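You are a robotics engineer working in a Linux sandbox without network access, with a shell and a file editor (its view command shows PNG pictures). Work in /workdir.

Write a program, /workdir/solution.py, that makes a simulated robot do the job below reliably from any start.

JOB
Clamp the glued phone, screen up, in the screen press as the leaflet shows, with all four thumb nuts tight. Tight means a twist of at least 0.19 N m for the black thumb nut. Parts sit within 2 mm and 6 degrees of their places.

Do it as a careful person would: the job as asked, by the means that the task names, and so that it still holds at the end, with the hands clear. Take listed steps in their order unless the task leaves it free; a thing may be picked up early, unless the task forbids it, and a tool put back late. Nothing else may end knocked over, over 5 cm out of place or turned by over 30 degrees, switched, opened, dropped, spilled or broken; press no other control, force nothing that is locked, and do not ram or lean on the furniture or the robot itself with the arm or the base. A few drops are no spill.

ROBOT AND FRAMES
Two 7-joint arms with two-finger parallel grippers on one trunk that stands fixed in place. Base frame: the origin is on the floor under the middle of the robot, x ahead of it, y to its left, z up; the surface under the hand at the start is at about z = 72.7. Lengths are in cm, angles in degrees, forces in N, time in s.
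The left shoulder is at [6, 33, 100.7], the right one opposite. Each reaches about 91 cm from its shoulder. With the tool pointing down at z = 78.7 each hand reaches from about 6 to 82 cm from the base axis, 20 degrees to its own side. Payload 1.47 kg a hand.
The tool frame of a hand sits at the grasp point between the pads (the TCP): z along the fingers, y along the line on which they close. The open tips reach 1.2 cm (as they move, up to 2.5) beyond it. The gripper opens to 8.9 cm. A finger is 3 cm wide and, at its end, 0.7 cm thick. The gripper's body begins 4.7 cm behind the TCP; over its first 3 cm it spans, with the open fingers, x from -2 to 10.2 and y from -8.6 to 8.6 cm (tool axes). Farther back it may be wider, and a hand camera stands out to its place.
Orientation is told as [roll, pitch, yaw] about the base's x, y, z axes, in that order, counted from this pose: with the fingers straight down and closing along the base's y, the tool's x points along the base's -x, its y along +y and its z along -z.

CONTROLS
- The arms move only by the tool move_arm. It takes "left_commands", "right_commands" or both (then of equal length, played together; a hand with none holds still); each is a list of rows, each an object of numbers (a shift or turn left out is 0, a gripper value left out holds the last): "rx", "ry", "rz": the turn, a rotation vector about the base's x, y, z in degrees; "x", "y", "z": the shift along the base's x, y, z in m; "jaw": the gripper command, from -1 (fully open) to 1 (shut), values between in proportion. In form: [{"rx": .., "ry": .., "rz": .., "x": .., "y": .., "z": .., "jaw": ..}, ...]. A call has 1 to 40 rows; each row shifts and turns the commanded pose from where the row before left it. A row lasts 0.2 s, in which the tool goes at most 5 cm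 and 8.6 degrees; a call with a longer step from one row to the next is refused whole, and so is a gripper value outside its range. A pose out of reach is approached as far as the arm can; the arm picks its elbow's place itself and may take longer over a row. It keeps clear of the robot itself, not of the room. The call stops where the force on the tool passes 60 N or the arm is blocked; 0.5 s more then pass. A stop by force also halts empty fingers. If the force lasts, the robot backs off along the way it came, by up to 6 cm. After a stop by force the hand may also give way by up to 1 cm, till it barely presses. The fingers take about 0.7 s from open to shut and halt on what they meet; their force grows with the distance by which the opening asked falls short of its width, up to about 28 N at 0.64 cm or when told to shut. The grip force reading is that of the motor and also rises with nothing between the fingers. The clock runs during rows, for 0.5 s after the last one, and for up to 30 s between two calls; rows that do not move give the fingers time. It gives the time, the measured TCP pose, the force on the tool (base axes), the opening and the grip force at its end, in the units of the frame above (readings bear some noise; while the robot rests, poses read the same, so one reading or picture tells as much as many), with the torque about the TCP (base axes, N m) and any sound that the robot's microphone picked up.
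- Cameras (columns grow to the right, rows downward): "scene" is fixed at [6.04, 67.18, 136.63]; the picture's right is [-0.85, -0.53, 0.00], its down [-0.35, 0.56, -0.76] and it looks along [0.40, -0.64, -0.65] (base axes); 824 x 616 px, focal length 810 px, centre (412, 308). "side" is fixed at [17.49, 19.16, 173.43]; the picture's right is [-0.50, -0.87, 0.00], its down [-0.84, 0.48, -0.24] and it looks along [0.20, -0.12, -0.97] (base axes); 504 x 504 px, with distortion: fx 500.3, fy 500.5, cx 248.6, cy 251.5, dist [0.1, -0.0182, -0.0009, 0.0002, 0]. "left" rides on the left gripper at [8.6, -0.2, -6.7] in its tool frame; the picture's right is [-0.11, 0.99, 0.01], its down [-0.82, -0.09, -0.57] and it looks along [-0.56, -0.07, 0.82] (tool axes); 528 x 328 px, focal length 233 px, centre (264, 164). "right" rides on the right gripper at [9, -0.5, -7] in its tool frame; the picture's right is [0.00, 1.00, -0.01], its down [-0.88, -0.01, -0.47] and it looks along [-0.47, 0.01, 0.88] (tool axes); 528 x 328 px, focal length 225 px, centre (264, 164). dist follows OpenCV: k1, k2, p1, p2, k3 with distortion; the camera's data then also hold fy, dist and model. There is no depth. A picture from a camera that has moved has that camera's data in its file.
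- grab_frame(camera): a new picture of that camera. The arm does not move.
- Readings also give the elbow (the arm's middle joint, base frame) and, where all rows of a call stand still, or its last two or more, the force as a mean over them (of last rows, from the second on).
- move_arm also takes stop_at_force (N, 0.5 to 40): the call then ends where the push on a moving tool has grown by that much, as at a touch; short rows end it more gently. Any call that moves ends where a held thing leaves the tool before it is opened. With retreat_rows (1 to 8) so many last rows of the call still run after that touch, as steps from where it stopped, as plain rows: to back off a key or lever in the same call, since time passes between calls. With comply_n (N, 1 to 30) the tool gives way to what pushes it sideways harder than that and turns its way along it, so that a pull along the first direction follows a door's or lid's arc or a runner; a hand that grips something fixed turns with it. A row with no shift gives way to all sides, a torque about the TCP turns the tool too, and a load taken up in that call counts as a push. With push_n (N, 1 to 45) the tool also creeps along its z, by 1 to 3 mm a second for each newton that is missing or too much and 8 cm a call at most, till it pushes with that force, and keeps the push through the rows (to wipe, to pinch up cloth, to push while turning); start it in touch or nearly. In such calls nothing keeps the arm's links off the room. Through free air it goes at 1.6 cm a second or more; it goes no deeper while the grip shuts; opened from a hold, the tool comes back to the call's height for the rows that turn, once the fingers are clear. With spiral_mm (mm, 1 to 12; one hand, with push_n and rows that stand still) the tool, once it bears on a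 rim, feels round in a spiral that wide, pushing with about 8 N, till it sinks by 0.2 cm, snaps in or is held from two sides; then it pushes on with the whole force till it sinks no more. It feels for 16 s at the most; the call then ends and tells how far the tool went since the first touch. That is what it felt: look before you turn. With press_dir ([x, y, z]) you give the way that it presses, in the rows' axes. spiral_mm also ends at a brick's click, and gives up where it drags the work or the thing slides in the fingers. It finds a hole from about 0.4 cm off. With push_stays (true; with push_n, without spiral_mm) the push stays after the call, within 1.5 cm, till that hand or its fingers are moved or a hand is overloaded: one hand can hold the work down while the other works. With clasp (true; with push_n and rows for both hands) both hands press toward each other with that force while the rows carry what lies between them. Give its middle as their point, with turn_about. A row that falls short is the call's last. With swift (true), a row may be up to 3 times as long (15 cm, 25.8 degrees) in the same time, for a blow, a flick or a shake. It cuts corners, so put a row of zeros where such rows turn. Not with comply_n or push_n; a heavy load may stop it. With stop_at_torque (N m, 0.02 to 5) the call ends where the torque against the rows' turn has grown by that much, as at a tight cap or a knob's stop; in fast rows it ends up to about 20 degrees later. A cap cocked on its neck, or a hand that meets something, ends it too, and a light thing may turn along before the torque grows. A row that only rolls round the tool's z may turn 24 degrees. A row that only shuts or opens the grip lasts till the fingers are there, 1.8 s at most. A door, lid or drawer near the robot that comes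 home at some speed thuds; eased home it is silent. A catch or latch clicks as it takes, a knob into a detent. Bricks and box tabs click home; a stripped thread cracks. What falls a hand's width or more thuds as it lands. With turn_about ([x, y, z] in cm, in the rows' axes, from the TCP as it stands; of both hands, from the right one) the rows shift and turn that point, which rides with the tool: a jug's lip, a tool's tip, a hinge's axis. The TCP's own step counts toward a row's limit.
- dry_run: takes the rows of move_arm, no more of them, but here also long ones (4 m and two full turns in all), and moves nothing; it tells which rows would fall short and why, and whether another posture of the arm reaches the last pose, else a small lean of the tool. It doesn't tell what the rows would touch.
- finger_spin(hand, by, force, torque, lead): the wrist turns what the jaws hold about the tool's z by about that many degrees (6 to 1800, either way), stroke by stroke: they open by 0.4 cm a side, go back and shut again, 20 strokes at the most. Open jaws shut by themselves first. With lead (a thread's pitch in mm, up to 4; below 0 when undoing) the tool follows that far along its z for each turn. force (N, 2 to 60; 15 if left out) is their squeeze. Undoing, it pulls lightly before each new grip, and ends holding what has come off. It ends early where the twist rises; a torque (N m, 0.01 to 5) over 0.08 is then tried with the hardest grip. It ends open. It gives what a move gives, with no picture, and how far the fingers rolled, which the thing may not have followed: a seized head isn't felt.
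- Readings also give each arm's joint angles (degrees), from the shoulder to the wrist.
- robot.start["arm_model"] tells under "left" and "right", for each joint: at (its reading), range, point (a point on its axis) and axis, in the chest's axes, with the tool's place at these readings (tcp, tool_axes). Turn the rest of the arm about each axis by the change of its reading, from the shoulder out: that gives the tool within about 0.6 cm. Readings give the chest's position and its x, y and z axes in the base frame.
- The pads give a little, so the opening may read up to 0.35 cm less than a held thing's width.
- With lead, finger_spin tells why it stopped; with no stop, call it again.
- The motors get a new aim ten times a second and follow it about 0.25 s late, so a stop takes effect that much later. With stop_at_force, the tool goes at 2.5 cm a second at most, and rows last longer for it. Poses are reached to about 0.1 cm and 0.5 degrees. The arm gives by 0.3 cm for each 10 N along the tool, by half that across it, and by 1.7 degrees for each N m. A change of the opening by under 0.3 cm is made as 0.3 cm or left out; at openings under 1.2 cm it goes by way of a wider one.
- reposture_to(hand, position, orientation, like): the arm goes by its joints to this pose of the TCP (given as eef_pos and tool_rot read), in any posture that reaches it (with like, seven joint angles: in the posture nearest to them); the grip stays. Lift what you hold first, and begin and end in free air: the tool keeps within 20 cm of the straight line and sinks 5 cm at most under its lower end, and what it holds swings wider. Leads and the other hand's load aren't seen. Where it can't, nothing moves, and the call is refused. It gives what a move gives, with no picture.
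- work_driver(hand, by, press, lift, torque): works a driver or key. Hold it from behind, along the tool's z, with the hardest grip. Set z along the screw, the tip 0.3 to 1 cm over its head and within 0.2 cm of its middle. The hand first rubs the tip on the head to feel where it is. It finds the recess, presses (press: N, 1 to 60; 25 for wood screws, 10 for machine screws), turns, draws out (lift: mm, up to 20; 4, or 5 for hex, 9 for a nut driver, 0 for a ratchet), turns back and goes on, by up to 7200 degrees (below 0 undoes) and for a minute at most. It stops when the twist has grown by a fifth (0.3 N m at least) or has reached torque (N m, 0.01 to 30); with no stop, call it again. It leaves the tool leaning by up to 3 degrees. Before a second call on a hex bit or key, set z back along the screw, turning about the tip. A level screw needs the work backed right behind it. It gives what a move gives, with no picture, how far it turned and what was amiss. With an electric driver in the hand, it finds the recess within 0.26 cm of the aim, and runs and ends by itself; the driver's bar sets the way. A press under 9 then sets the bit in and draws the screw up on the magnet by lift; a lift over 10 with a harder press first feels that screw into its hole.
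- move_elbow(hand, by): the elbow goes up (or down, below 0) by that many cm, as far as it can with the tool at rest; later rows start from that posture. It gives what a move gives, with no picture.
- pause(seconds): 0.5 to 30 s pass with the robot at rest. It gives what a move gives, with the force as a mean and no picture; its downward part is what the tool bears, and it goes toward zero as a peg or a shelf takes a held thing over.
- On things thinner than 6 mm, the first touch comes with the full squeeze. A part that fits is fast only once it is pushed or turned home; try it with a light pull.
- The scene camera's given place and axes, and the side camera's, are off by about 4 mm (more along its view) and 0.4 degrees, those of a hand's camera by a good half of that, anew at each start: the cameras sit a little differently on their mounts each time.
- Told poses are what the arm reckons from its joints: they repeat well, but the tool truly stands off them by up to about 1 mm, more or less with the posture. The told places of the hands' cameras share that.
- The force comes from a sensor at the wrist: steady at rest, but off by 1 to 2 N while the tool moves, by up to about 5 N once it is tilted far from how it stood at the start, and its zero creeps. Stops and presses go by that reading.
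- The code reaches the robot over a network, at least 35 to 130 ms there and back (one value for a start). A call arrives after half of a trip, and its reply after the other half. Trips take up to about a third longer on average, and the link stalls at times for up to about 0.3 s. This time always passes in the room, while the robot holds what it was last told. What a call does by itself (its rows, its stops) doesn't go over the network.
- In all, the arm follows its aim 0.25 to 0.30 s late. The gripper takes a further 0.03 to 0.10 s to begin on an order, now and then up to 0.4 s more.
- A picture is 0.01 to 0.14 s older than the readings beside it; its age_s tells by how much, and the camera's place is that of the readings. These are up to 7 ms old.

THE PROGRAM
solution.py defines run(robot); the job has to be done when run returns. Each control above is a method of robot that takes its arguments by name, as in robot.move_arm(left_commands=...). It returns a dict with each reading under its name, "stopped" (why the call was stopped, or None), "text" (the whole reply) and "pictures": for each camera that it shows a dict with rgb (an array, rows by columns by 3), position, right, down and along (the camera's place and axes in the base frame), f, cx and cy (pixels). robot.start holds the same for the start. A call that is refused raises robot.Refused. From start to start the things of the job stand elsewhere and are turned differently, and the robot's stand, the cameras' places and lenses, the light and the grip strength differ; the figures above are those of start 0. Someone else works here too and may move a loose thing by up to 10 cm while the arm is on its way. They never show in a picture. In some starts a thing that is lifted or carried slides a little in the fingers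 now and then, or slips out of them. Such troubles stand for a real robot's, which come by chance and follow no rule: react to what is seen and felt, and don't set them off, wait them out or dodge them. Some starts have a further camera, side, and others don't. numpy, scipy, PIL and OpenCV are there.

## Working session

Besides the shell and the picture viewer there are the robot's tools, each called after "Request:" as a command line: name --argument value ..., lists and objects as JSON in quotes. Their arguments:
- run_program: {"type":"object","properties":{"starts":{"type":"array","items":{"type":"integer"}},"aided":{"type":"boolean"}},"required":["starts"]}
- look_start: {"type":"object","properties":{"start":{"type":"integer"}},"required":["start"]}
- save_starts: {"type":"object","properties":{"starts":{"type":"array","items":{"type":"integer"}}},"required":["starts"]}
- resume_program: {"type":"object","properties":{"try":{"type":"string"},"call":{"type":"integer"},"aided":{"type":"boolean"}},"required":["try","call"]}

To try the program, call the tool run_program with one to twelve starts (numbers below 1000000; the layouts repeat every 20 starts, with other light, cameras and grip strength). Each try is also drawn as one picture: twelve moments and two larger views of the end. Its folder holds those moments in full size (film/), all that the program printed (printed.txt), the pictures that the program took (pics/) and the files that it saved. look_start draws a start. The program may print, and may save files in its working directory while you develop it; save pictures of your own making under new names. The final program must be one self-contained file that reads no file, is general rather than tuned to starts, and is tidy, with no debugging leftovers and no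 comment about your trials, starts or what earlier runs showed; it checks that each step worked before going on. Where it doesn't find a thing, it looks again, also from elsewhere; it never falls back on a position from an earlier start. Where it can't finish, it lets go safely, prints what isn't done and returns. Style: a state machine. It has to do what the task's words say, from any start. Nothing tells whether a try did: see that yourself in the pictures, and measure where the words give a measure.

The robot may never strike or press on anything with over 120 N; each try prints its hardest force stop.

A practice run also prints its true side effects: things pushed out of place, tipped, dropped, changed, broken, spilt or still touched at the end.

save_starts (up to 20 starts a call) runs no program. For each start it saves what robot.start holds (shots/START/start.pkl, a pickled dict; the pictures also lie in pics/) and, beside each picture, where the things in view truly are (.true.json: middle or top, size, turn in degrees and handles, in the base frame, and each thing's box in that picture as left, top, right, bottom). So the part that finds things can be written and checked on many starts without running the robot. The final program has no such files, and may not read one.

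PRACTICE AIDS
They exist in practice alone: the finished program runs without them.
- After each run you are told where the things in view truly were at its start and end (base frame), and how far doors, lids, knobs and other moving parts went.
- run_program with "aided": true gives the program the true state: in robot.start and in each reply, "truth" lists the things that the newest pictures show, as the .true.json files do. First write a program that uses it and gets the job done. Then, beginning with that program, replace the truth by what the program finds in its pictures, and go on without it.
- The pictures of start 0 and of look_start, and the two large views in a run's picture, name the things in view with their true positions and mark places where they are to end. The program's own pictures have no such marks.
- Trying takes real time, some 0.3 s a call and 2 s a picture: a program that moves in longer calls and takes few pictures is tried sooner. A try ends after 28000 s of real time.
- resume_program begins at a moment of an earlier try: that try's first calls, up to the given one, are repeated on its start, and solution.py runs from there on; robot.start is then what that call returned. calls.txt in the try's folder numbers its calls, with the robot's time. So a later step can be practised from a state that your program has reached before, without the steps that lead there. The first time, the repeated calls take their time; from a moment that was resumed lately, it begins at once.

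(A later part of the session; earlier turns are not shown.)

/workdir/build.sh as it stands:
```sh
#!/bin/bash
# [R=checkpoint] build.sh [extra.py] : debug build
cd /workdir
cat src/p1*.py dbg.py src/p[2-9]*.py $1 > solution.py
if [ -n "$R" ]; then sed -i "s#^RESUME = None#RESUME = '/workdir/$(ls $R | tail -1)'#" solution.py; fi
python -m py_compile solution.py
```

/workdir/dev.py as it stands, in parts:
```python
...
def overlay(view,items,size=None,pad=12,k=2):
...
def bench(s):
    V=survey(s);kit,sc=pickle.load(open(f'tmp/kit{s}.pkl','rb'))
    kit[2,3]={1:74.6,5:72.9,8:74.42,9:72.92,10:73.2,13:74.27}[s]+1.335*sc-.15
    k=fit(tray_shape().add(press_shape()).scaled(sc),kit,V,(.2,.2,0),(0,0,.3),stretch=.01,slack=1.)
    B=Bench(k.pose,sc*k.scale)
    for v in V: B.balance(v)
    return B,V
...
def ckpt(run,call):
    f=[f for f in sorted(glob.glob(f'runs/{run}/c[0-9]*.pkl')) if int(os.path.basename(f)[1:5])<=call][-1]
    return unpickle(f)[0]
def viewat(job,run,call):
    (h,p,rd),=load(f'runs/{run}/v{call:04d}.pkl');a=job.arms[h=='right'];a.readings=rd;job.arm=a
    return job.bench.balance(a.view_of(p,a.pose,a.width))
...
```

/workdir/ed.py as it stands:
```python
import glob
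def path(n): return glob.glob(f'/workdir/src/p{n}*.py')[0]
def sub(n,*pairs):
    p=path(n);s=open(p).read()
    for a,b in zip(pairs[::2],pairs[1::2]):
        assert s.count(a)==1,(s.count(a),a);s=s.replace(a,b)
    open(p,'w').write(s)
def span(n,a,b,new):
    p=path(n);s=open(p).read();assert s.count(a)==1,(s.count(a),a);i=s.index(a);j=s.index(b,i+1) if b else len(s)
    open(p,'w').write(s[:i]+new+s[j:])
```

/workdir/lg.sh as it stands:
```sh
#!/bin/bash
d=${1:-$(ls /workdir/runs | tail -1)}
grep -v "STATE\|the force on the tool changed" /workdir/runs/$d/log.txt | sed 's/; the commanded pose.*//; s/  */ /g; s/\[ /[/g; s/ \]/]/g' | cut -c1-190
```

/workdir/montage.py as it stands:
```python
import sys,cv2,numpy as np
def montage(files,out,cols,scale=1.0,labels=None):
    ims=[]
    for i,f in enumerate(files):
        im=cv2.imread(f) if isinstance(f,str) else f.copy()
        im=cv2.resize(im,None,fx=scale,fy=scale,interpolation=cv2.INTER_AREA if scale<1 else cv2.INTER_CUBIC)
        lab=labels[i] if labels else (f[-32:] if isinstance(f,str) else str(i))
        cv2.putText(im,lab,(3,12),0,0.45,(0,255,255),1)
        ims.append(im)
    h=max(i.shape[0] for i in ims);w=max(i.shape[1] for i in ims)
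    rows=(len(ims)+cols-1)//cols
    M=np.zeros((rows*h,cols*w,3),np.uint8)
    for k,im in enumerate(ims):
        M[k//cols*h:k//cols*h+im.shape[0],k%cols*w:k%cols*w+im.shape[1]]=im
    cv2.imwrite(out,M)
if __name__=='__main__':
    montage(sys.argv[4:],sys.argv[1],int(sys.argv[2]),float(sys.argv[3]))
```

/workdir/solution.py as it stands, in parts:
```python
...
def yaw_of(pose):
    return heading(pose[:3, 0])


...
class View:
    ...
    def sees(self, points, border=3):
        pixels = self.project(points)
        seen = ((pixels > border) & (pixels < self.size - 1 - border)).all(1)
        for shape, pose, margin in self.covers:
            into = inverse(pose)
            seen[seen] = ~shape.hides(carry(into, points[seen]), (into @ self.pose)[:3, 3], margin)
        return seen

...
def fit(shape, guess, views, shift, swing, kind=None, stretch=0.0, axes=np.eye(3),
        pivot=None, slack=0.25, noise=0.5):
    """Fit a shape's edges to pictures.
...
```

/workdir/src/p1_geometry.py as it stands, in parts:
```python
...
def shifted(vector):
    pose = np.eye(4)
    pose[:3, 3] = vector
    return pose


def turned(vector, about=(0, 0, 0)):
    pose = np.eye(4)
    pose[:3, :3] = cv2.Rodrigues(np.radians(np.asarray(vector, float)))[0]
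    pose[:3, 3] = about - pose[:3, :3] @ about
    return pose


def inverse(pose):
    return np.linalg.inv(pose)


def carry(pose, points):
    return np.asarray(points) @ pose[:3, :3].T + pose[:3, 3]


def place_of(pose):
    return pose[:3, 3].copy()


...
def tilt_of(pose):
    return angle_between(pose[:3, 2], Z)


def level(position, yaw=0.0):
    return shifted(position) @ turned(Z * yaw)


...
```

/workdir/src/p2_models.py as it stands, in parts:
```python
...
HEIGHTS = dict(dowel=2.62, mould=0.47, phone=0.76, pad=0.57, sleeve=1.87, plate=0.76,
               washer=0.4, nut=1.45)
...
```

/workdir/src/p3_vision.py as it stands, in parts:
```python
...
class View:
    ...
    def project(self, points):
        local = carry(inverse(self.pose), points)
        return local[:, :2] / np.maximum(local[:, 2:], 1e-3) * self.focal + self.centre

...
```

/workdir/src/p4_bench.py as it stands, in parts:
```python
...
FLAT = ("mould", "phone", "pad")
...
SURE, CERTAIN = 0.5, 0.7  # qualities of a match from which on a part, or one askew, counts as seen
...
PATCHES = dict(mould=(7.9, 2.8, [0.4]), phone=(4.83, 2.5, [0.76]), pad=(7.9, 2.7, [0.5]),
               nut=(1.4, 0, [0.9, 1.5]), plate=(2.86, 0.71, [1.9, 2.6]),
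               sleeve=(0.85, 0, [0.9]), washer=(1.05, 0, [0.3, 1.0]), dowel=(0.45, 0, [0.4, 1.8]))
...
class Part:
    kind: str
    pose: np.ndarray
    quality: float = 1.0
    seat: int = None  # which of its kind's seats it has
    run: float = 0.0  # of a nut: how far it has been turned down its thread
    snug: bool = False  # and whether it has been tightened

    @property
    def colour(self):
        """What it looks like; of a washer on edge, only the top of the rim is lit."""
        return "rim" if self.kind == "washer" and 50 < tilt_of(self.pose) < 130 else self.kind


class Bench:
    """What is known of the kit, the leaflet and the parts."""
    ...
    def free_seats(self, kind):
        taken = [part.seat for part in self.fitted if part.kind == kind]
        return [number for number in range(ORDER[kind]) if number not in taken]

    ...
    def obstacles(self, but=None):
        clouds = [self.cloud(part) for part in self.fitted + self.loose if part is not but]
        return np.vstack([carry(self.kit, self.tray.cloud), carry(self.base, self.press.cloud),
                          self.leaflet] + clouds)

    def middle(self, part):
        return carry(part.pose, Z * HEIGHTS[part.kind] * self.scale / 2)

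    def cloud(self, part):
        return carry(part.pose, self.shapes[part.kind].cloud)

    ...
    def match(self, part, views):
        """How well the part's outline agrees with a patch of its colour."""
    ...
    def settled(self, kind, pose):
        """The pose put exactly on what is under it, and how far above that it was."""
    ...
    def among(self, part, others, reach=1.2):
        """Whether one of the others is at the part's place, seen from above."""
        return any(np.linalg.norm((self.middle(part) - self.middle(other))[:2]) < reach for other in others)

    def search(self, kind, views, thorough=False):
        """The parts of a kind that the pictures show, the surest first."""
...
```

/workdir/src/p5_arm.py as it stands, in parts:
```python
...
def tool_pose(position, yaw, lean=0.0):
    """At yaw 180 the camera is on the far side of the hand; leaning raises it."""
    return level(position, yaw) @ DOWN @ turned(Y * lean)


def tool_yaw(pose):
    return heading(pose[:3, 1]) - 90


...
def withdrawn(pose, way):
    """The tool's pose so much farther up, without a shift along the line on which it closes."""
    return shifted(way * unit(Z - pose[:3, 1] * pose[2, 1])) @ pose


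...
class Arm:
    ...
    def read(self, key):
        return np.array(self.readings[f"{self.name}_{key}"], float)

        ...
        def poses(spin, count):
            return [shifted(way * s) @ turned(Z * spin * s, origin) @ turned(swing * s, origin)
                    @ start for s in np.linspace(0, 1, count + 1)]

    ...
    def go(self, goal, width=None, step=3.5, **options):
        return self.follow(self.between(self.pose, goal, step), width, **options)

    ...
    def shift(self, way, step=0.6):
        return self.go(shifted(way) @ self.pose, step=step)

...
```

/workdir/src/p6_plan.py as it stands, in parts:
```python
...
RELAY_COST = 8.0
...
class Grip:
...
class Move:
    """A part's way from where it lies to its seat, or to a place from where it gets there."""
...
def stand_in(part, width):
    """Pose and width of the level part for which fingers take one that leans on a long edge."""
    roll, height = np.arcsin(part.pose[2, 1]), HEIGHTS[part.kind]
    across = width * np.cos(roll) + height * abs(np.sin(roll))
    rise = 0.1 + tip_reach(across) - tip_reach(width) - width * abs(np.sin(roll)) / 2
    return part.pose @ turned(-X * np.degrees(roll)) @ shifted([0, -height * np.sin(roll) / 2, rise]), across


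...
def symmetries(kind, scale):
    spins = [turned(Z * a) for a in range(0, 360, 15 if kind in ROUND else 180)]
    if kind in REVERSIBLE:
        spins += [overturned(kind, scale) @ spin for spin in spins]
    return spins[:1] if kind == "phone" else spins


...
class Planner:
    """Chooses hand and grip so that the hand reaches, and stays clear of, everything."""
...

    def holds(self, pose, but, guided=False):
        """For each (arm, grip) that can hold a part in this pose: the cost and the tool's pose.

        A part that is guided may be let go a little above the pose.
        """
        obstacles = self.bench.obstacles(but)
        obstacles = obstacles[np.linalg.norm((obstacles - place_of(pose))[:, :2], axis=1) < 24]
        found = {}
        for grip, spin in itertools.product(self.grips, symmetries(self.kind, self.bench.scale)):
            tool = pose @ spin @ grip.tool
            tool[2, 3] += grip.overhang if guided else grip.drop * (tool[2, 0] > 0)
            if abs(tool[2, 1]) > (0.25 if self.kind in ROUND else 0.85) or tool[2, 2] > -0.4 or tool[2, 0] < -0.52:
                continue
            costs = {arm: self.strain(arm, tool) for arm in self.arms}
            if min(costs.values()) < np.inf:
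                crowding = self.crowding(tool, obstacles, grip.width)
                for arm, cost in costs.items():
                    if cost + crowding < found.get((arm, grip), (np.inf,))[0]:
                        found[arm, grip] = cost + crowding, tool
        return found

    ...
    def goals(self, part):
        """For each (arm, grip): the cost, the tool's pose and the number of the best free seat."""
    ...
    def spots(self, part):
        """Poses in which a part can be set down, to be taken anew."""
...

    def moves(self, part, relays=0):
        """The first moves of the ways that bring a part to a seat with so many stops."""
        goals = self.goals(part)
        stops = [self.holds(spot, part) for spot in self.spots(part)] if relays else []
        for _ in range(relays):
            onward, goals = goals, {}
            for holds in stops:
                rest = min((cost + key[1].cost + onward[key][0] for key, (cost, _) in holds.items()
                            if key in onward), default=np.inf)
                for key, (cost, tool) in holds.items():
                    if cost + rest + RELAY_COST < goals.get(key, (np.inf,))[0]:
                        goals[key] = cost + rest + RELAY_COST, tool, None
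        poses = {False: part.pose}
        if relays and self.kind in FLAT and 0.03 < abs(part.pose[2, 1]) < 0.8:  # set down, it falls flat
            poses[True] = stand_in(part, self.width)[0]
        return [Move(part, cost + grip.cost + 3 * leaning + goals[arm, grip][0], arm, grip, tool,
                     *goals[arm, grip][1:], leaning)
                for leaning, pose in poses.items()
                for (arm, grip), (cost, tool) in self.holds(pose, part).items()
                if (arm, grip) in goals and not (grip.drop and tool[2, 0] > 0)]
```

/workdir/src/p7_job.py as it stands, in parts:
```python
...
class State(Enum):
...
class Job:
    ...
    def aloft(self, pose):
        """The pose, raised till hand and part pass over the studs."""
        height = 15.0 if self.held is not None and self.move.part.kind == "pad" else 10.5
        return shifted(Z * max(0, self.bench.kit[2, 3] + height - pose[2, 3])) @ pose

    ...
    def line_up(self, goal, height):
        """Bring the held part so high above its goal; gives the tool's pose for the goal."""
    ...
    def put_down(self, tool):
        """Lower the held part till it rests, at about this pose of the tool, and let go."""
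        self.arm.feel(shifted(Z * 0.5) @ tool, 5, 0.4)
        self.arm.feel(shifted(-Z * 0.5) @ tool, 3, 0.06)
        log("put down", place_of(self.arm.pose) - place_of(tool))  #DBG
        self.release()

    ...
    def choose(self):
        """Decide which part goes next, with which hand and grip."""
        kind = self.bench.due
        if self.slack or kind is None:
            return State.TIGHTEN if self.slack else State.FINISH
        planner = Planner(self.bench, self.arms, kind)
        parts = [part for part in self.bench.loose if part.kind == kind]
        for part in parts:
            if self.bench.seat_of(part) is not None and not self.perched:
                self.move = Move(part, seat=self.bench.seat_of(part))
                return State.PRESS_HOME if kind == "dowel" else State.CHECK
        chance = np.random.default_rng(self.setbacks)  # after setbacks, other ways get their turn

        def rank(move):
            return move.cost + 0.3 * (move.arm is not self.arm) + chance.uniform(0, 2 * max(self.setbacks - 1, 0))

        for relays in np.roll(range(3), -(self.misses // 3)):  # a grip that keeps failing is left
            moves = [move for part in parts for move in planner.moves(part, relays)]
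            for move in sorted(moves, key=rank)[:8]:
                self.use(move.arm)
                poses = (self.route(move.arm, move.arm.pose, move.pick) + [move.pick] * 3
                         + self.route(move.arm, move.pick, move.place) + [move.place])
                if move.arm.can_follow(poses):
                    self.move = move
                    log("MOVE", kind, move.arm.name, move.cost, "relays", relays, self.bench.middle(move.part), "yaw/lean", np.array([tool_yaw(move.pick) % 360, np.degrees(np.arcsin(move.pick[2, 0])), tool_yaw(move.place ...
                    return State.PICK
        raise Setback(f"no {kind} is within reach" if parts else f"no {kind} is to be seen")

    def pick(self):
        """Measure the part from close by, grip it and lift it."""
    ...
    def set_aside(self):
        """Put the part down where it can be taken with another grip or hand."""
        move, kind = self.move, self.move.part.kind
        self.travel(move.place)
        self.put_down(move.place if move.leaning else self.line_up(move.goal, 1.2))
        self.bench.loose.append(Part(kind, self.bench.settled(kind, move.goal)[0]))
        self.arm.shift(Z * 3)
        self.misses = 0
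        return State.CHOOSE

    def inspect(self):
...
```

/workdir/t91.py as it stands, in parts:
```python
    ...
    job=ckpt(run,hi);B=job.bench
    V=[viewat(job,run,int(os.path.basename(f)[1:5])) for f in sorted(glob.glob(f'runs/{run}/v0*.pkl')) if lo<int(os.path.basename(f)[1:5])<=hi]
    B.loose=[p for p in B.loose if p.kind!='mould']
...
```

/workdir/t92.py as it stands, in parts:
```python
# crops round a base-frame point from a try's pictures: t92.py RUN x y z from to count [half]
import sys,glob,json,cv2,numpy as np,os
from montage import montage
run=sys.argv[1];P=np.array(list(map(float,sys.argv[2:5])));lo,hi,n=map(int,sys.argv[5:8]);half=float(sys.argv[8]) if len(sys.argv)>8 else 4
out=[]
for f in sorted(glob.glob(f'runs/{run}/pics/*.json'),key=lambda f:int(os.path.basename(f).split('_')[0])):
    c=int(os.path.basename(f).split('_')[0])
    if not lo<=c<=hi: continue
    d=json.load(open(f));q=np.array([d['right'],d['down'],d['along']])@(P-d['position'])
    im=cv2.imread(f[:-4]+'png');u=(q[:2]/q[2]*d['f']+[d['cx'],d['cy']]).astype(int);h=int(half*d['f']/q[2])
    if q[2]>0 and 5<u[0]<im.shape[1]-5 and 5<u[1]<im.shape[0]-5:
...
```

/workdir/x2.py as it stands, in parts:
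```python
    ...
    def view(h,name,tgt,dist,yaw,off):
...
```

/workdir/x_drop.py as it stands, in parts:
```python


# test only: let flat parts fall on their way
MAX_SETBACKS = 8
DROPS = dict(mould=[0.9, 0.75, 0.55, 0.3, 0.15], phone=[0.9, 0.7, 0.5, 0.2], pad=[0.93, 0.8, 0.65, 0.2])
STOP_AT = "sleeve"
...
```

```bash
cd /workdir; cmp solution.py final_064.py && echo final in place; ./lg.sh 061_start258 | grep -B8 "no sleeve is within" | grep -v "stock [^s]" | cut -c1-260 | tail -30
```

```text
final in place
[467] held [-0.04 0.03 -0.01] [-0.1 0.18 -0.] 0.943 [-0.11 0.03 0.1] [-0.07 1.19 -0.02] 0.963
[467] press [0.04 0.09 0.] [0.01 -0.11 -0.08] 0.89 583 
[470] held [-0.04 -0. -0.01] [-0.12 0.09 0.] 0.907 [-0.12 0.01 0.12] [0.01 1.36 -0.01] 0.942
[470] press [-0.03 -0.01 0.] [0.13 -0.19 0.08] 0.916 556 
[479] entry [-0.02 0.07 3.97] [-0.02 -0.2 -0.1] depth 4.774 [-0.5 0.3 -0.2] 880.1
[480] sunk [0.01 0.06 -0.18] [-0.03 -0.3 0.] depth 4.774 [-0.8 -0.3 4.3] 885.3
[484] press [0.02 0.01 0.] [0.13 -0.14 -0.07] 0.914 549 
[484] check sleeve [0.01 0.04 0.] [-0.45 0.03 0.] 0.834 890.2
[484] SETBACK no sleeve is within reach 
[490] tuck right -47 -13 0.137
[493] tuck right 22 17 0.033
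[502] tuck left -45 -15 0.093
[509] again [0.14 -0.03 0.] -0.015 0.831 0
[509] stock sleeve [41.79 29.65 74.61] t0 q0.73
[509] SETBACK no sleeve is within reach 
```

```bash
cd /workdir && ./lg.sh 061_start258 | grep -A14 "509\] SETBACK" | grep -v "stock [^s]" | cut -c1-200; cat > t94.py <<'E'
exec(open('dev.py').read())
for call in (484,509,535):
    job=ckpt('061_start258',call);B=job.bench
    p=[p for p in B.loose if p.kind=='sleeve'][0]
    P=Planner(B,job.arms,'sleeve')
    print(call,carry(inverse(B.kit),B.middle(p)),B.free_seats('sleeve'),B.scale)
    H=P.holds(p.pose,p);G=P.goals(p)
    d=lambda H:[(a.name[0],P.grips.index(g),round(float(v[0]),1),round(tool_yaw(v[1])%360)) for (a,g),v in H.items()]
    print(' holds',d(H));print(' goals',d(G),[len(P.moves(p,r)) for r in range(3)])
E
python t94.py
```

```text
[509] SETBACK no sleeve is within reach 
[531] again [0.05 -0.05 0.] 0.044 0.753 0
[531] stock sleeve [41.76 29.68 74.61] t0 q0.68
[534] MOVE sleeve left 3.613 relays 0 [41.76 29.68 74.61] yaw/lean [173. 0. 83. 0.] seat 2
[536] seen [-0. -0.07 0.] 0.0 [0.95 0.62] [-0. 0. 0.] 0.8
[538] seen [0.01 -0. 0.] 0.0 [0.93 0.69] [0.01 -0. 0.] 0.854
[540] down [0.02 -0.01 0.02] False
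[541] grip -0.089 21.0 [-0.4 0. -0.2]
[544] tuck left 29 10 0.081
[545] held [-0.05 0.02 -0.07] [0.15 0.35 -0.] 0.838 [0. 0.01 -0.1] [0.15 1.44 -0.01] 0.843
[545] press [-0.07 -0.11 0.] [0.21 0.04 -0.05] 0.871 1011 
[548] held [-0.05 0.01 -0.09] [0.22 0.14 -0.] 0.813 [0.11 0.01 -0.24] [0.21 0.89 0.01] 0.858
484 [-10.48  36.15  -1.19] [2] 1.0288015777541788
 holds []
 goals [('l', 1, 2.6, 83), ('r', 1, 1.9, 263), ('l', 2, 5.7, 278), ('r', 2, 3.1, 278), ('l', 3, 2.9, 83), ('r', 3, 1.6, 263), ('l', 4, 5.5, 248), ('r', 4, 1.8, 263), ('l', 5, 2.3, 83), ('r', 5, 2.4, 83), ('r', 6, 2.1, 263), ('l', 7, 2.5, 83), ('r', 7, 2.0, 263), ('r', 8, 2.4, 263), ('l', 9, 2.9, 83), ('r', 9, 2.4, 263), ('l', 10, 5.2, 218), ('r', 10, 2.9, 278)] [0, 0, 0]
509 [-10.5   36.14  -1.19] [2] 1.0288015777541788
 holds []
 goals [('l', 1, 2.6, 83), ('r', 1, 1.9, 263), ('l', 2, 5.7, 278), ('r', 2, 3.1, 278), ('l', 3, 2.9, 83), ('r', 3, 1.6, 263), ('l', 4, 5.5, 248), ('r', 4, 1.8, 263), ('l', 5, 2.3, 83), ('r', 5, 2.4, 83), ('r', 6, 2.1, 263), ('l', 7, 2.5, 83), ('r', 7, 2.0, 263), ('r', 8, 2.4, 263), ('l', 9, 2.9, 83), ('r', 9, 2.4, 263), ('l', 10, 5.2, 218), ('r', 10, 2.9, 278)] [0, 0, 0]
535 [-10.52  36.17  -1.19] [2] 1.0288015777541788
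 holds [('l', 1, 0.0, 173), ('l', 3, 0.6, 98), ('l', 4, 2.4, 83), ('l', 5, 0.9, 248), ('l', 6, 1.6, 83), ('l', 7, 1.0, 233), ('l', 9, 2.2, 248)]
 goals [('l', 1, 2.6, 83), ('r', 1, 1.9, 263), ('l', 2, 5.7, 278), ('r', 2, 3.1, 278), ('l', 3, 2.9, 83), ('r', 3, 1.6, 263), ('l', 4, 5.5, 248), ('r', 4, 1.8, 263), ('l', 5, 2.3, 83), ('r', 5, 2.4, 83), ('r', 6, 2.1, 263), ('l', 7, 2.5, 83), ('r', 7, 2.0, 263), ('r', 8, 2.4, 263), ('l', 9, 2.9, 83), ('r', 9, 2.4, 263), ('l', 10, 5.2, 218), ('r', 10, 2.9, 278)] [6, 7, 7]
```

```bash
cd /workdir && cat > t95.py <<'E'
exec(open('dev.py').read())
for call in (69,484,509,535):
    job=ckpt('061_start258',call);B=job.bench
    print(call,[(p.kind,carry(inverse(B.kit),B.middle(p)).round(1).tolist(),round(tilt_of(p.pose)),round(float(p.quality),2)) for p in B.loose if p.kind in('nut','plate') or carry(inverse(B.kit),B.middle(p))[1]>33])
E
python t95.py; python t92.py 064_start318 41.7 29.6 74.7 1 100 5 4
```

```text
69 [('nut', [-7.0, -34.1, -0.6], 0, 0.98), ('nut', [-14.7, -21.1, -0.6], 0, 0.96), ('nut', [10.5, -18.8, -0.6], 0, 0.94), ('nut', [-10.5, 35.6, -0.6], 102, 0.52), ('plate', [4.6, -29.9, -0.7], 3, 0.88), ('sleeve', [-10.5, 36.2, -1.2], 0, 0.56)]
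484 [('nut', [-14.7, -21.1, -0.6], 0, 0.97), ('nut', [10.6, -18.9, -0.6], 0, 0.96), ('nut', [-7.0, -34.0, -0.6], 0, 0.94), ('nut', [-10.8, 35.6, -0.6], 105, 0.57), ('plate', [4.7, -29.9, -0.7], 3, 0.68), ('sleeve', [-10.5, 36.2, -1.2], 0, 0.74)]
509 [('nut', [-14.7, -21.1, -0.6], 0, 0.98), ('nut', [10.5, -18.9, -0.6], 0, 0.95), ('nut', [-7.0, -34.0, -0.6], 0, 0.92), ('nut', [-10.7, 35.6, -0.6], 104, 0.57), ('plate', [4.6, -29.9, -0.6], 3, 0.67), ('sleeve', [-10.5, 36.1, -1.2], 0, 0.73)]
535 [('nut', [-14.7, -21.1, -0.6], 0, 0.96), ('nut', [-7.0, -34.0, -0.6], 0, 0.92), ('nut', [10.5, -18.8, -0.6], 0, 0.91), ('nut', [-17.9, -32.8, -0.6], 90, 0.51), ('plate', [4.6, -29.9, -0.7], 3, 0.86), ('sleeve', [-10.5, 36.2, -1.2], 0, 0.68)]
```

View /workdir/tmp/m.png

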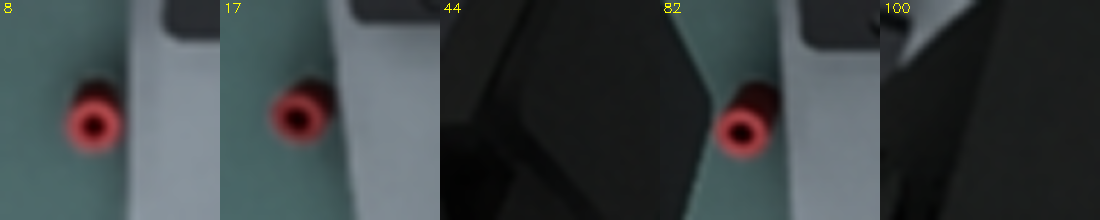

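```bash
cd /workdir && cat > e65.py <<'E'
from ed import *
sub(4,'''        clouds = [self.cloud(part) for part in self.fitted + self.loose if part is not but]
''','''        """Points on all things but one part and the doubtful ones that were seen in its place."""
        clouds = [self.cloud(part) for part in self.fitted + self.loose if part is not but
                  and not (but and part.quality < CERTAIN and self.among(part, [but], 1.4))]
''')
sub(6,'''    @property
    def target(self):''','''    @property
    def toppling(self):
        """Whether a flat part is set down on an edge."""
        return self.part.kind in FLAT and tilt_of(self.goal) > 20

    @property
    def target(self):''',
'''    def holds(self, pose, but, guided=False):''','''    def holds(self, pose, but, guided=False, grips=None):''',
'''itertools.product(self.grips, symmetries(''','''itertools.product(grips or self.grips, symmetries(''',
'''    def moves(self, part, relays=0):''','''    def topplings(self, part):
        """Moves that take a flat part that stands on a long edge by its faces, to lay it on its back."""
        side, thickness = np.sign(part.pose[2, 1]), HEIGHTS[self.kind] * self.bench.scale
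        edge = Y * side * self.width / 2
        frame = shifted(edge + Z * thickness / 2) @ turned(-X * 90 * side)
        grips = [Grip(frame @ tool_pose(0.3 * Z, yaw, lean), thickness, lean / 15, 0)
                 for yaw in (0, 180) for lean in (0, 15, 30)]
        picks = self.holds(part.pose, part, grips=grips)
        return [Move(part, RELAY_COST + cost + key[1].cost + picks[key][0], *key, picks[key][1], tool)
                for spot in self.spots(part)
                for key, (cost, tool) in self.holds(spot @ turned(X * 48 * side, -edge), part, grips=grips).items()
                if key in picks]

    def moves(self, part, relays=0):''',
'''        poses = {False: part.pose}
        if relays and self.kind in FLAT and 0.03 < abs(part.pose[2, 1]) < 0.8:  # set down, it falls flat
            poses[True] = stand_in(part, self.width)[0]
        return [Move(part, cost + grip.cost + 3 * leaning + goals[arm, grip][0], arm, grip, tool,
                     *goals[arm, grip][1:], leaning)
                for leaning, pose in poses.items()
                for (arm, grip), (cost, tool) in self.holds(pose, part).items()
                if (arm, grip) in goals and not (grip.drop and tool[2, 0] > 0)]
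''','''        poses = {False: part.pose}
        slope = abs(part.pose[2, 1]) if relays and self.kind in FLAT else 0  # set down, it falls flat
        if 0.03 < slope < 0.72:
            poses[True] = stand_in(part, self.width)[0]
        moves = [Move(part, cost + grip.cost + 3 * leaning + goals[arm, grip][0], arm, grip, tool,
                      *goals[arm, grip][1:], leaning)
                 for leaning, pose in poses.items()
                 for (arm, grip), (cost, tool) in self.holds(pose, part).items()
                 if (arm, grip) in goals and not (grip.drop and tool[2, 0] > 0)]
        return moves + (self.topplings(part) if slope > 0.58 else [])
''')
sub(7,'''        height = 15.0 if self.held is not None and self.move.part.kind == "pad" else 10.5
''','''        hanging = self.held is not None and (self.move.part.kind == "pad" or self.move.toppling)
        height = 15.0 if hanging else 10.5
''','''        self.put_down(move.place if move.leaning else self.line_up(move.goal, 1.2))
        self.bench.loose.append(Part(kind, self.bench.settled(kind, move.goal)[0]))
        self.arm.shift(Z * 3)
        self.misses = 0
        return State.CHOOSE
''','''        self.put_down(move.place if move.leaning or move.toppling else self.line_up(move.goal, 1.2))
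        self.bench.loose.append(Part(kind, self.bench.settled(kind, move.goal)[0]))
        self.arm.go(withdrawn(self.arm.pose, 3), step=0.6)
        self.misses = 0
        return State.SEARCH if move.toppling else State.CHOOSE
''','''"LEANING" * move.leaning)''','''"LEANING" * move.leaning, "TOPPLING" * bool(move.toppling))''')
E
python e65.py; python t94.py | grep -o "^[0-9]* \|\[[0-9]*, [0-9]*, [0-9]*\]$"; cat > t96.py <<'E'
exec(open('dev.py').read())
job=ckpt('063_start246',248);B=job.bench
p=[p for p in B.loose if p.kind=='mould'][0]
P=Planner(B,job.arms,'mould');print(inverse(B.base)@p.pose)
M=P.moves(p,1);print(len(M))
for m in sorted(M,key=lambda m:m.cost)[:5]: print(m.arm.name,round(m.cost,1),m.toppling,carry(inverse(B.kit),place_of(m.goal)),m.pick[:3,2],m.place[:3,2])
E
python t96.py; R='runs/063_start246/c0248_CHOOSE*' ; ls $R; grep -n "" runs/063_start246/calls.txt | sed -n '1,2p;110,113p;247,250p' | cut -c1-100
```

```text
484 
 
 
[6, 7, 7]
509 
 
 
[6, 7, 7]
535 
 
 
[6, 7, 7]
[[ 1.   -0.   -0.    0.12]
 [-0.    0.55 -0.84  3.16]
 [ 0.    0.84  0.55  2.76]
 [ 0.    0.    0.    1.  ]]
4
left 8.1 True [ 1.08 11.96  1.56] [-0.02 -0.55 -0.84] [-0.02 -0.67 -0.74]
left 10.2 True [ 1.08 11.96  1.56] [ 0.24 -0.54 -0.81] [ 0.24 -0.65 -0.72]
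right 10.6 True [ 1.08 11.96  1.56] [ 0.49 -0.49 -0.72] [ 0.48 -0.59 -0.64]
left 12.9 True [ 1.08 11.96  1.56] [ 0.49 -0.49 -0.72] [ 0.48 -0.59 -0.64]
runs/063_start246/c0248_CHOOSE.pkl
1:1 2.5 s move_arm
2:2 4.7 s move_arm
110:110 237.6 s move_arm
111:111 240.9 s move_arm
112:112 241.0 s grab_frame
113:113 242.9 s move_arm
247:247 538.5 s move_arm
248:248 538.6 s grab_frame
249:249 562.6 s move_arm
250:250 563.9 s move_arm
```

```bash
cd /workdir && sed -i 's/mould=\[0.9, 0.75, 0.55, 0.3, 0.15\]/mould=[0.55, 0.3, 0.15]/' x_drop.py && R='runs/063_start246/c0248_CHOOSE*' ./build.sh x_drop.py
```

```text
(no output)
```

Request:
resume_program --try "063_start246" --call 248

```text
start 246: the program ran to its end; ended at 1092 s after 212 calls; force stops 0; side effects: none; picture: runs/065_start246/film.png
truly, at the start (base frame, cm): brass dowel middle [42.3, 10.3, 75.2], turned 64.0 degrees; brass dowel middle [56.9, -35.7, 75.2], turned -67.0 degrees; blue mould middle [60.1, 3.3, 75.1], turned 89.0 degrees; glued phone middle [60.1, 12.5, 75.1], turned 88.0 degrees; foam pad middle [59.7, 20.3, 75.0], turned -92.0 degrees; clear pressure plate middle [60.5, -25.6, 76.2], turned 89.0 degrees; red stop sleeve middle [40.4, 20.2, 74.1], turned 15.0 degrees; white washer middle [49.4, -21.0, 74.9], turned 96.0 degrees; red stop sleeve middle [69.1, -13.3, 74.8], turned 52.0 degrees; white washer middle [49.2, -27.1, 74.9], turned -92.0 degrees; red stop sleeve middle [44.3, 0.7, 74.8], turned 166.0 degrees; white washer middle [49.1, -33.2, 74.9], turned -108.0 degrees; red stop sleeve middle [49.4, 24.3, 74.8], turned -115.0 degrees; white washer middle [48.9, -39.4, 74.9], turned 77.0 degrees; black thumb nut middle [40.8, -15.9, 74.6], turned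 147.0 degrees; black thumb nut middle [41.3, -24.1, 74.6], turned 60.0 degrees
truly, at the end (base frame, cm): brass dowel middle [65.0, -10.7, 75.7], turned 48.0 degrees; brass dowel middle [50.7, -10.3, 75.7], turned -37.0 degrees; blue mould middle [58.8, 0.6, 74.9], turned -95.0 degrees; glued phone middle [60.1, 12.5, 75.1], turned 88.0 degrees; foam pad middle [59.7, 20.3, 75.0], turned -92.0 degrees; clear pressure plate middle [60.5, -25.6, 76.2], turned 89.0 degrees; red stop sleeve middle [40.4, 20.2, 74.1], turned 15.0 degrees; white washer middle [49.4, -21.0, 74.9], turned 96.0 degrees; red stop sleeve middle [69.1, -13.2, 74.8], turned 52.0 degrees; white washer middle [49.2, -27.1, 74.9], turned -92.0 degrees; red stop sleeve middle [44.3, 0.7, 74.8], turned 166.0 degrees; white washer middle [49.1, -33.2, 74.9], turned -108.0 degrees; red stop sleeve middle [49.4, 24.3, 74.8], turned -115.0 degrees; white washer middle [48.9, -39.4, 74.9], turned 77.0 degrees; black thumb nut middle [40.8, -15.9, 74.6], turned 147.0 degrees; black thumb nut middle [41.3, -24.1, 74.6], turned 60.0 degrees
inspect: dropped for a test
choose: no mould is to be seen
choose: no mould is to be seen
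choose: no mould is to be seen
choose: no mould is to be seen
choose: no mould is to be seen
choose: no mould is to be seen
choose: no mould is to be seen
Not done: 1 x mould to fit, 1 x phone to fit, 1 x pad to fit, 4 x sleeve to fit, 1 x plate to fit, 4 x washer to fit, 4 x nut to fit.
```

```bash
cd /workdir && cp final_064.py solution.py; cat > dl.sh <<'E'
#!/bin/bash
# drop log: only the due kind's stock lines
./lg.sh $1 | awk '/MOVE|DROP/{k=$3} /stock/{if($3!=k)next} /MOVE|DROP|stock|SETBACK|grip|put down|check/{print substr($0,1,150)}'
E
chmod +x dl.sh; ./dl.sh
```

```text
[251] MOVE mould left 8.147 relays 1 [58.07 -7.57 78.03] yaw/lean [178. 0. 178. 0.] seat None TOPPLING
[259] grip -0.002 26.3 [-0.6 -0.6 0.3]
[263] put down [0.01 0.02 -0.48]
[283] stock mould [59.32 2.03 74.8] t0 q0.77
[284] MOVE mould right 0.11 relays 0 [59.32 2.03 74.8] yaw/lean [178. 0. 178. 0.] seat 0 
[292] grip -0.328 3.2 [0.1 -0.1 0.5]
[294] DROP mould 0.55
[295] SETBACK dropped for a test 
[318] stock mould
[318] stock mould
[318] SETBACK no mould is to be seen 
[341] stock mould
[341] stock mould
[341] SETBACK no mould is to be seen 
[364] stock mould
[364] stock mould
[364] SETBACK no mould is to be seen 
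[387] stock mould
[387] stock mould
[387] SETBACK no mould is to be seen 
[410] stock mould
[410] stock mould
[410] SETBACK no mould is to be seen 
[433] stock mould
[433] stock mould
[433] SETBACK no mould is to be seen 
[456] stock mould
[456] stock mould
[456] SETBACK no mould is to be seen 
```

```bash
cd /workdir && python t92.py 065_start246 58.8 0.6 74.9 296 320 5 9
```

```text
(no output)
```

View /workdir/tmp/m.png

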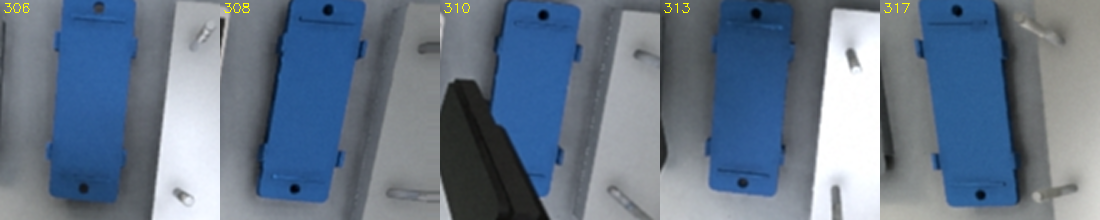

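```bash
cd /workdir && cat > t97.py <<'E'
exec(open('dev.py').read())
run,kind,lo,hi=sys.argv[1],sys.argv[2],int(sys.argv[3]),int(sys.argv[4])
job=ckpt(run,hi);B=job.bench
V=[viewat(job,run,int(os.path.basename(f)[1:5])) for f in sorted(glob.glob(f'runs/{run}/v0*.pkl')) if lo<int(os.path.basename(f)[1:5])<=hi]
ks=list(PATCHES);B.loose=[p for p in B.loose if ks.index(p.kind)<ks.index(kind)]
_m=Bench.measure
def m(s,p,v,d=1.0):
    o=_m(s,p,v,d)
    if s.match(p,v)>0.5: print(' ',s.middle(p),round(tilt_of(p.pose)),round(s.match(p,v),2),'->',s.middle(o),round(tilt_of(o.pose)),np.array(o.detail),round(o.quality,2),'gap',round(s.settled(kind,o.pose)[1],2))
    return o
Bench.measure=m
t=time.time();print([(B.middle(p),p.quality) for p in B.search(kind,V,True)],time.time()-t)
E
python t97.py 065_start246 mould 295 318; python t97.py 065_start246 mould 318 341; python t97.py 063_start246 mould 202 225; grep -n "^def fit" -A62 src/p3_vision.py
```

```text
  [59.01  0.65 74.01] 0 0.86 -> [58.96  0.69 74.9 ] 2 [0.62 0.86] 0.38 gap 0.0
  [59.01  0.65 74.8 ] 0 0.86 -> [58.96  0.69 74.9 ] 2 [0.62 0.86] 0.38 gap 0.0
  [59.03  0.7  74.72] 15 0.89 -> [58.96  0.69 74.9 ] 3 [0.62 0.86] 0.38 gap 0.0
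  [58.83  0.98 74.15] 13 0.89 -> [58.96  0.69 74.91] 3 [0.62 0.86] 0.38 gap 0.0
  [58.9   0.69 74.59] 10 0.89 -> [58.96  0.68 74.9 ] 3 [0.62 0.86] 0.38 gap 0.0
  [58.77  1.   74.2 ] 12 0.89 -> [58.96  0.69 74.9 ] 3 [0.62 0.86] 0.38 gap 0.0
  [58.96  0.76 74.74] 13 0.89 -> [58.96  0.69 74.9 ] 3 [0.62 0.86] 0.38 gap 0.0
  [58.92  0.74 74.92] 16 0.89 -> [58.96  0.69 74.91] 3 [0.62 0.86] 0.38 gap 0.0
  [58.96  0.69 74.9 ] 3 0.86 -> [58.96  0.68 74.91] 3 [0.61 0.86] 0.38 gap 0.0
  [63.49  4.01 70.97] 32 0.53 -> [63.43  3.93 70.88] 34 [0.22 0.56] 0.02 gap -8.61
  [63.42  4.03 71.01] 35 0.53 -> [63.48  3.91 70.88] 37 [0.23 0.56] 0.03 gap -9.01
  [63.55  3.84 70.84] 35 0.52 -> [63.49  3.89 70.82] 35 [0.23 0.56] 0.03 gap -8.92
  [62.58  3.58 71.63] 31 0.52 -> [62.61  3.36 71.31] 22 [0.24 0.49] 0.02 gap -6.54
  [63.57  3.99 71.15] 34 0.52 -> [63.63  3.91 70.92] 35 [0.22 0.57] 0.02 gap -8.55
  [63.48  4.09 71.01] 35 0.52 -> [63.57  3.91 70.9 ] 37 [0.24 0.56] 0.03 gap -8.96
  [63.57  3.91 70.9 ] 37 0.56 -> [63.66  3.58 71.04] 49 [0.26 0.59] 0.03 gap -9.34
  [58.48  4.31 70.9 ] 32 0.53 -> [58.28  4.43 70.56] 37 [0.19 0.56] 0.02 gap -9.34
  [58.45  4.26 70.81] 31 0.53 -> [58.29  4.44 70.56] 37 [0.19 0.56] 0.02 gap -9.33
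  [58.4   4.45 71.21] 34 0.52 -> [58.21  4.51 70.52] 36 [0.2  0.55] 0.02 gap -9.11
  [58.29  4.48 71.04] 33 0.52 -> [58.3   4.51 70.48] 36 [0.21 0.55] 0.02 gap -9.14
  [58.42  4.51 71.11] 33 0.52 -> [58.7   4.46 70.56] 36 [0.2  0.56] 0.02 gap -9.21
  [58.22  4.51 71.35] 33 0.52 -> [57.81  4.56 70.51] 36 [0.21 0.55] 0.02 gap -9.11
  [57.81  4.56 70.51] 36 0.55 -> [57.77  4.57 70.41] 36 [0.24 0.54] 0.03 gap -9.15
[] 10.574051141738892
  [58.81  0.65 74.01] 0 0.84 -> [58.96  0.74 74.92] 2 [0.63 0.87] 0.39 gap 0.0
  [58.81  0.65 74.8 ] 0 0.86 -> [58.96  0.74 74.92] 2 [0.63 0.87] 0.4 gap 0.0
  [59.04  0.81 74.6 ] 8 0.9 -> [58.96  0.74 74.93] 2 [0.63 0.87] 0.4 gap 0.0
  [58.92  0.91 74.43] 7 0.9 -> [58.96  0.74 74.93] 2 [0.63 0.87] 0.4 gap 0.0
  [58.95  0.83 74.72] 6 0.9 -> [58.96  0.74 74.93] 2 [0.63 0.87] 0.4 gap 0.0
  [58.93  0.88 74.44] 9 0.9 -> [58.96  0.74 74.93] 2 [0.63 0.87] 0.4 gap 0.0
  [59.    0.86 74.67] 13 0.9 -> [58.96  0.74 74.93] 2 [0.63 0.87] 0.4 gap 0.0
  [58.97  0.86 74.51] 11 0.9 -> [58.96  0.74 74.93] 2 [0.63 0.87] 0.4 gap 0.0
  [58.96  0.74 74.93] 2 0.87 -> [58.96  0.74 74.93] 2 [0.63 0.87] 0.4 gap 0.0
[] 9.180899381637573
  [58.98 -6.83 73.47] 59 0.78 -> [58.79 -7.07 74.52] 49 [0.58 0.66] 0.19 gap -3.5
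  [58.97 -6.86 73.42] 60 0.78 -> [58.78 -7.07 74.53] 49 [0.58 0.66] 0.19 gap -3.46
  [58.99 -6.86 73.18] 60 0.78 -> [58.86 -7.01 74.24] 49 [0.58 0.67] 0.19 gap -3.84
  [59.07 -6.9  73.45] 58 0.78 -> [58.79 -7.08 74.53] 49 [0.58 0.66] 0.19 gap -3.44
  [58.7  -7.01 74.21] 59 0.78 -> [58.52 -7.14 74.84] 50 [0.62 0.68] 0.23 gap -2.96
  [59.06 -6.95 73.44] 57 0.77 -> [58.8  -7.08 74.53] 49 [0.58 0.66] 0.19 gap -3.49
  [58.52 -7.14 74.84] 50 0.68 -> [58.46 -7.22 75.32] 51 [0.63 0.69] 0.39 gap -2.73
[] 11.33840560913086
163:def fit(shape, guess, views, shift, swing, kind=None, stretch=0.0, axes=np.eye(3),
164-        pivot=None, slack=0.25, noise=0.5):
165-    """Fit a shape's edges to pictures.
166-
167-    shift, swing (along and about the axes) and stretch tell how far off the guess may be.
168-    kind names the colour that guides the first, coarse search. Each of several pictures
169-    may be off as a whole by slack pixels. shape may be a list, one for each picture.
170-    """
171-    shapes = shape if isinstance(shape, list) else [shape] * len(views)
172-    if pivot is None:
173-        pivot = carry(guess, shapes[0].middle)
174-    basis = np.zeros((7, 7))
175-    basis[:3, :3], basis[3:6, 3:6], basis[6, 6] = axes * shift, axes * swing, stretch
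176-
177-    def posed(state):
178-        change = basis @ state[:7]
179-        return shifted(change[:3]) @ turned(change[3:6], pivot) @ guess, 1 + change[6]
180-
181-    def measure(state, span, colour):
182-        found = [Profiles(v, s, *posed(state), pivot, span, colour) for v, s in zip(views, shapes)]
183-        return [(i, p) for i, p in enumerate(found) if p.count]
184-
185-    state = np.zeros(7 + 2 * len(views))
186-    profiles = measure(state, 2, None)
187-    if not profiles:
188-        return Fit(guess)
189-    doubt = max(np.linalg.norm(p.jacobian @ basis, axis=1).mean() for _, p in profiles)
190-    trials = np.random.default_rng(0).normal(size=(700, 7))
191-    trials[0], breadth = 0, 1.2
192-    while doubt * breadth > 1.0:
193-        changes = trials * breadth
194-        profiles = measure(state, np.clip(3 * doubt * breadth, 6, 45), kind)
195-        merit = sum(p.merit(changes @ basis.T, 1 + 0.4 * doubt * breadth) for _, p in profiles)
196-        merit = merit * (1 - 0.01 * ((state[:7] + changes)[:, basis.any(0)] ** 2).sum(1))
197-        state[:7] += changes[merit.argmax()]
198-        breadth *= 0.4
199-    for width, colour in ((2.0, kind), (1.5, kind), (1.2, None), (0.9, None), (0.9, None)):
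200-        rows = []
201-        for i, p in measure(state, 5, colour):
202-            jacobian = np.zeros((p.count, len(state)))
203-            jacobian[:, :7] = p.jacobian @ basis
204-            jacobian[:, 7 + 2 * i:9 + 2 * i] = p.across * slack * (len(views) > 1)
205-            rows.append(np.c_[np.transpose(p.nearest(width)), p.length, jacobian])
206-        if not rows:
207-            return Fit(guess)
208-        rows = np.vstack(rows)
209-        (offset, distinct, length), jacobian = rows[:, :3].T, rows[:, 3:]
210-        offset = offset + jacobian[:, :7] @ state[:7]
211-        for tolerance in width * np.array([1.0, 0.7, 0.5, 0.4]):
212-            miss = offset - jacobian @ state
213-            weight = distinct * length / 3 / noise ** 2 / (1 + (miss / tolerance) ** 2)
214-            normal = jacobian.T @ (jacobian * weight[:, None]) + np.eye(len(state))
215-            state = np.linalg.solve(normal, jacobian.T @ (weight * offset))
216-    met = np.clip(1.5 - np.abs(offset - jacobian @ state), 0, 1)
217-    return Fit(*posed(state), (met * distinct) @ length / length.sum(), length.sum())
218-
219-
220-def chart_of(views, kind, points):
221-    """How much each of a grid of points looks like a kind of thing in the pictures."""
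222-    total, weights = np.zeros((2,) + points.shape[:2], np.float32)
223-    for view in views:
224-        pixels = view.project(points.reshape(-1, 3)).reshape(*points.shape[:2], 2).clip(-9, 9999)
225-        look = place_of(view.pose) - points
```

```bash
cd /workdir && cat > t98.py <<'E'
exec(open('dev.py').read())
run='065_start246';job=ckpt(run,318);B=job.bench
ims=[]
for c,P in ((288,level([59.32,2.03,74.56],-2)),(308,level([58.9,0.65,74.7],-5)),(317,level([58.9,0.65,74.7],-5))):
    v=viewat(job,run,c);uv=v.project(carry(P,B.shapes['mould'].cloud));lo=np.maximum(uv.min(0)-10,0).astype(int);hi=(uv.max(0)+10).astype(int)
    im=v.image[lo[1]:hi[1],lo[0]:hi[0],::-1].astype(np.uint8);k=450/max(im.shape);ims.append(cv2.resize(im,None,fx=k,fy=k,interpolation=cv2.INTER_CUBIC))
montage(ims,'tmp/m.png',3,1.0,['288 before','308','317'])
E
python t98.py
```

```text
Traceback (most recent call last):
  File "/workdir/t98.py", line 5, in <module>
    v=viewat(job,run,c);uv=v.project(carry(P,B.shapes['mould'].cloud));lo=np.maximum(uv.min(0)-10,0).astype(int);hi=(uv.max(0)+10).astype(int)
  File "<string>", line 59, in viewat
ValueError: not enough values to unpack (expected 1, got 0)
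```

View /workdir/tmp/m.png

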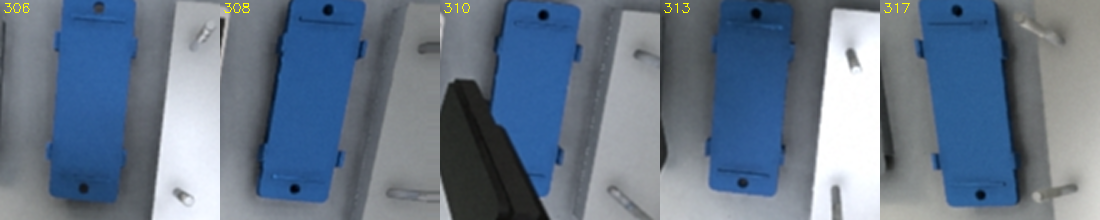

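```bash
cd /workdir; cmp solution.py final_064.py && echo final in place; cat > t98.py <<'E'
exec(open('dev.py').read())
run='065_start246';job=ckpt(run,318);B=job.bench
C=[int(os.path.basename(f)[1:5]) for f in sorted(glob.glob(f'runs/{run}/v0*.pkl'))]
V=[viewat(job,run,c) for c in C if 295<c<=318]
P=level([58.9,0.65,74.7],-5);spot=place_of(P)
close=sorted(V,key=lambda view:(not view.sees(spot[None],40)[0],np.linalg.norm(place_of(view.pose)-spot)))[:3]
S=B.shapes['mould'];best=None
for roll in (-20,-10,0,10,20,170,180,190):
    f=fit(S,P@turned(X*roll,S.middle),close,(.3,.3,.3),(4,4,4),'mould',slack=.5)
    print(roll,carry(f.pose,S.middle),f.pose[2,:3],yaw_of(f.pose).round(1),round(f.score,2),B.settled('mould',f.pose)[1].round(2))
    if best is None or f.score>best.score: best=f
print(carry(inverse(B.kit),place_of(best.pose)),yaw_of(B.kit),B.scale)
montage([overlay(v,[(S,best.pose)],size=420,pad=12) for v in close],'tmp/m.png',3,1.0)
E
python t98.py
```

```text
final in place
-20 [58.96  0.67 75.14] [0.02 0.04 1.  ] -5.2 0.62 0.08
-10 [58.96  0.67 75.14] [0.02 0.04 1.  ] -5.2 0.62 0.08
0 [58.96  0.66 75.14] [0.02 0.04 1.  ] -5.2 0.62 0.08
10 [58.96  0.66 75.13] [0.02 0.05 1.  ] -5.2 0.62 0.08
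20 [58.96  0.66 75.14] [0.02 0.05 1.  ] -5.2 0.62 0.08
170 [58.97  0.68 74.83] [ 0.02 -0.04 -1.  ] -5.1 0.86 -0.12
180 [58.97  0.68 74.83] [ 0.02 -0.04 -1.  ] -5.1 0.85 -0.12
190 [58.97  0.68 74.83] [ 0.02 -0.04 -1.  ] -5.2 0.86 -0.12
[ 0.75 11.21  0.08] -1.8012865489802121 1.0247320704892078
```

View /workdir/tmp/m.png

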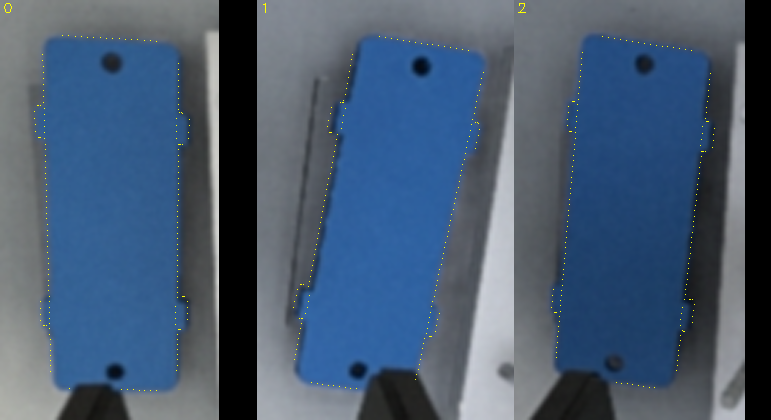

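```bash
cd /workdir && sed -i 's/^DROPS = .*/DROPS = dict(mould=[0.22], phone=[0.6, 0.3, 0.85], pad=[0.93, 0.7, 0.2, 0.88])/; s/^MAX_SETBACKS = 8/MAX_SETBACKS = 4/' x_drop.py && R='runs/065_start246/c0283_CHOOSE*' ./build.sh x_drop.py; sed -n '283p' runs/065_start246/calls.txt
```

```text
283 606.6 s grab_frame
```

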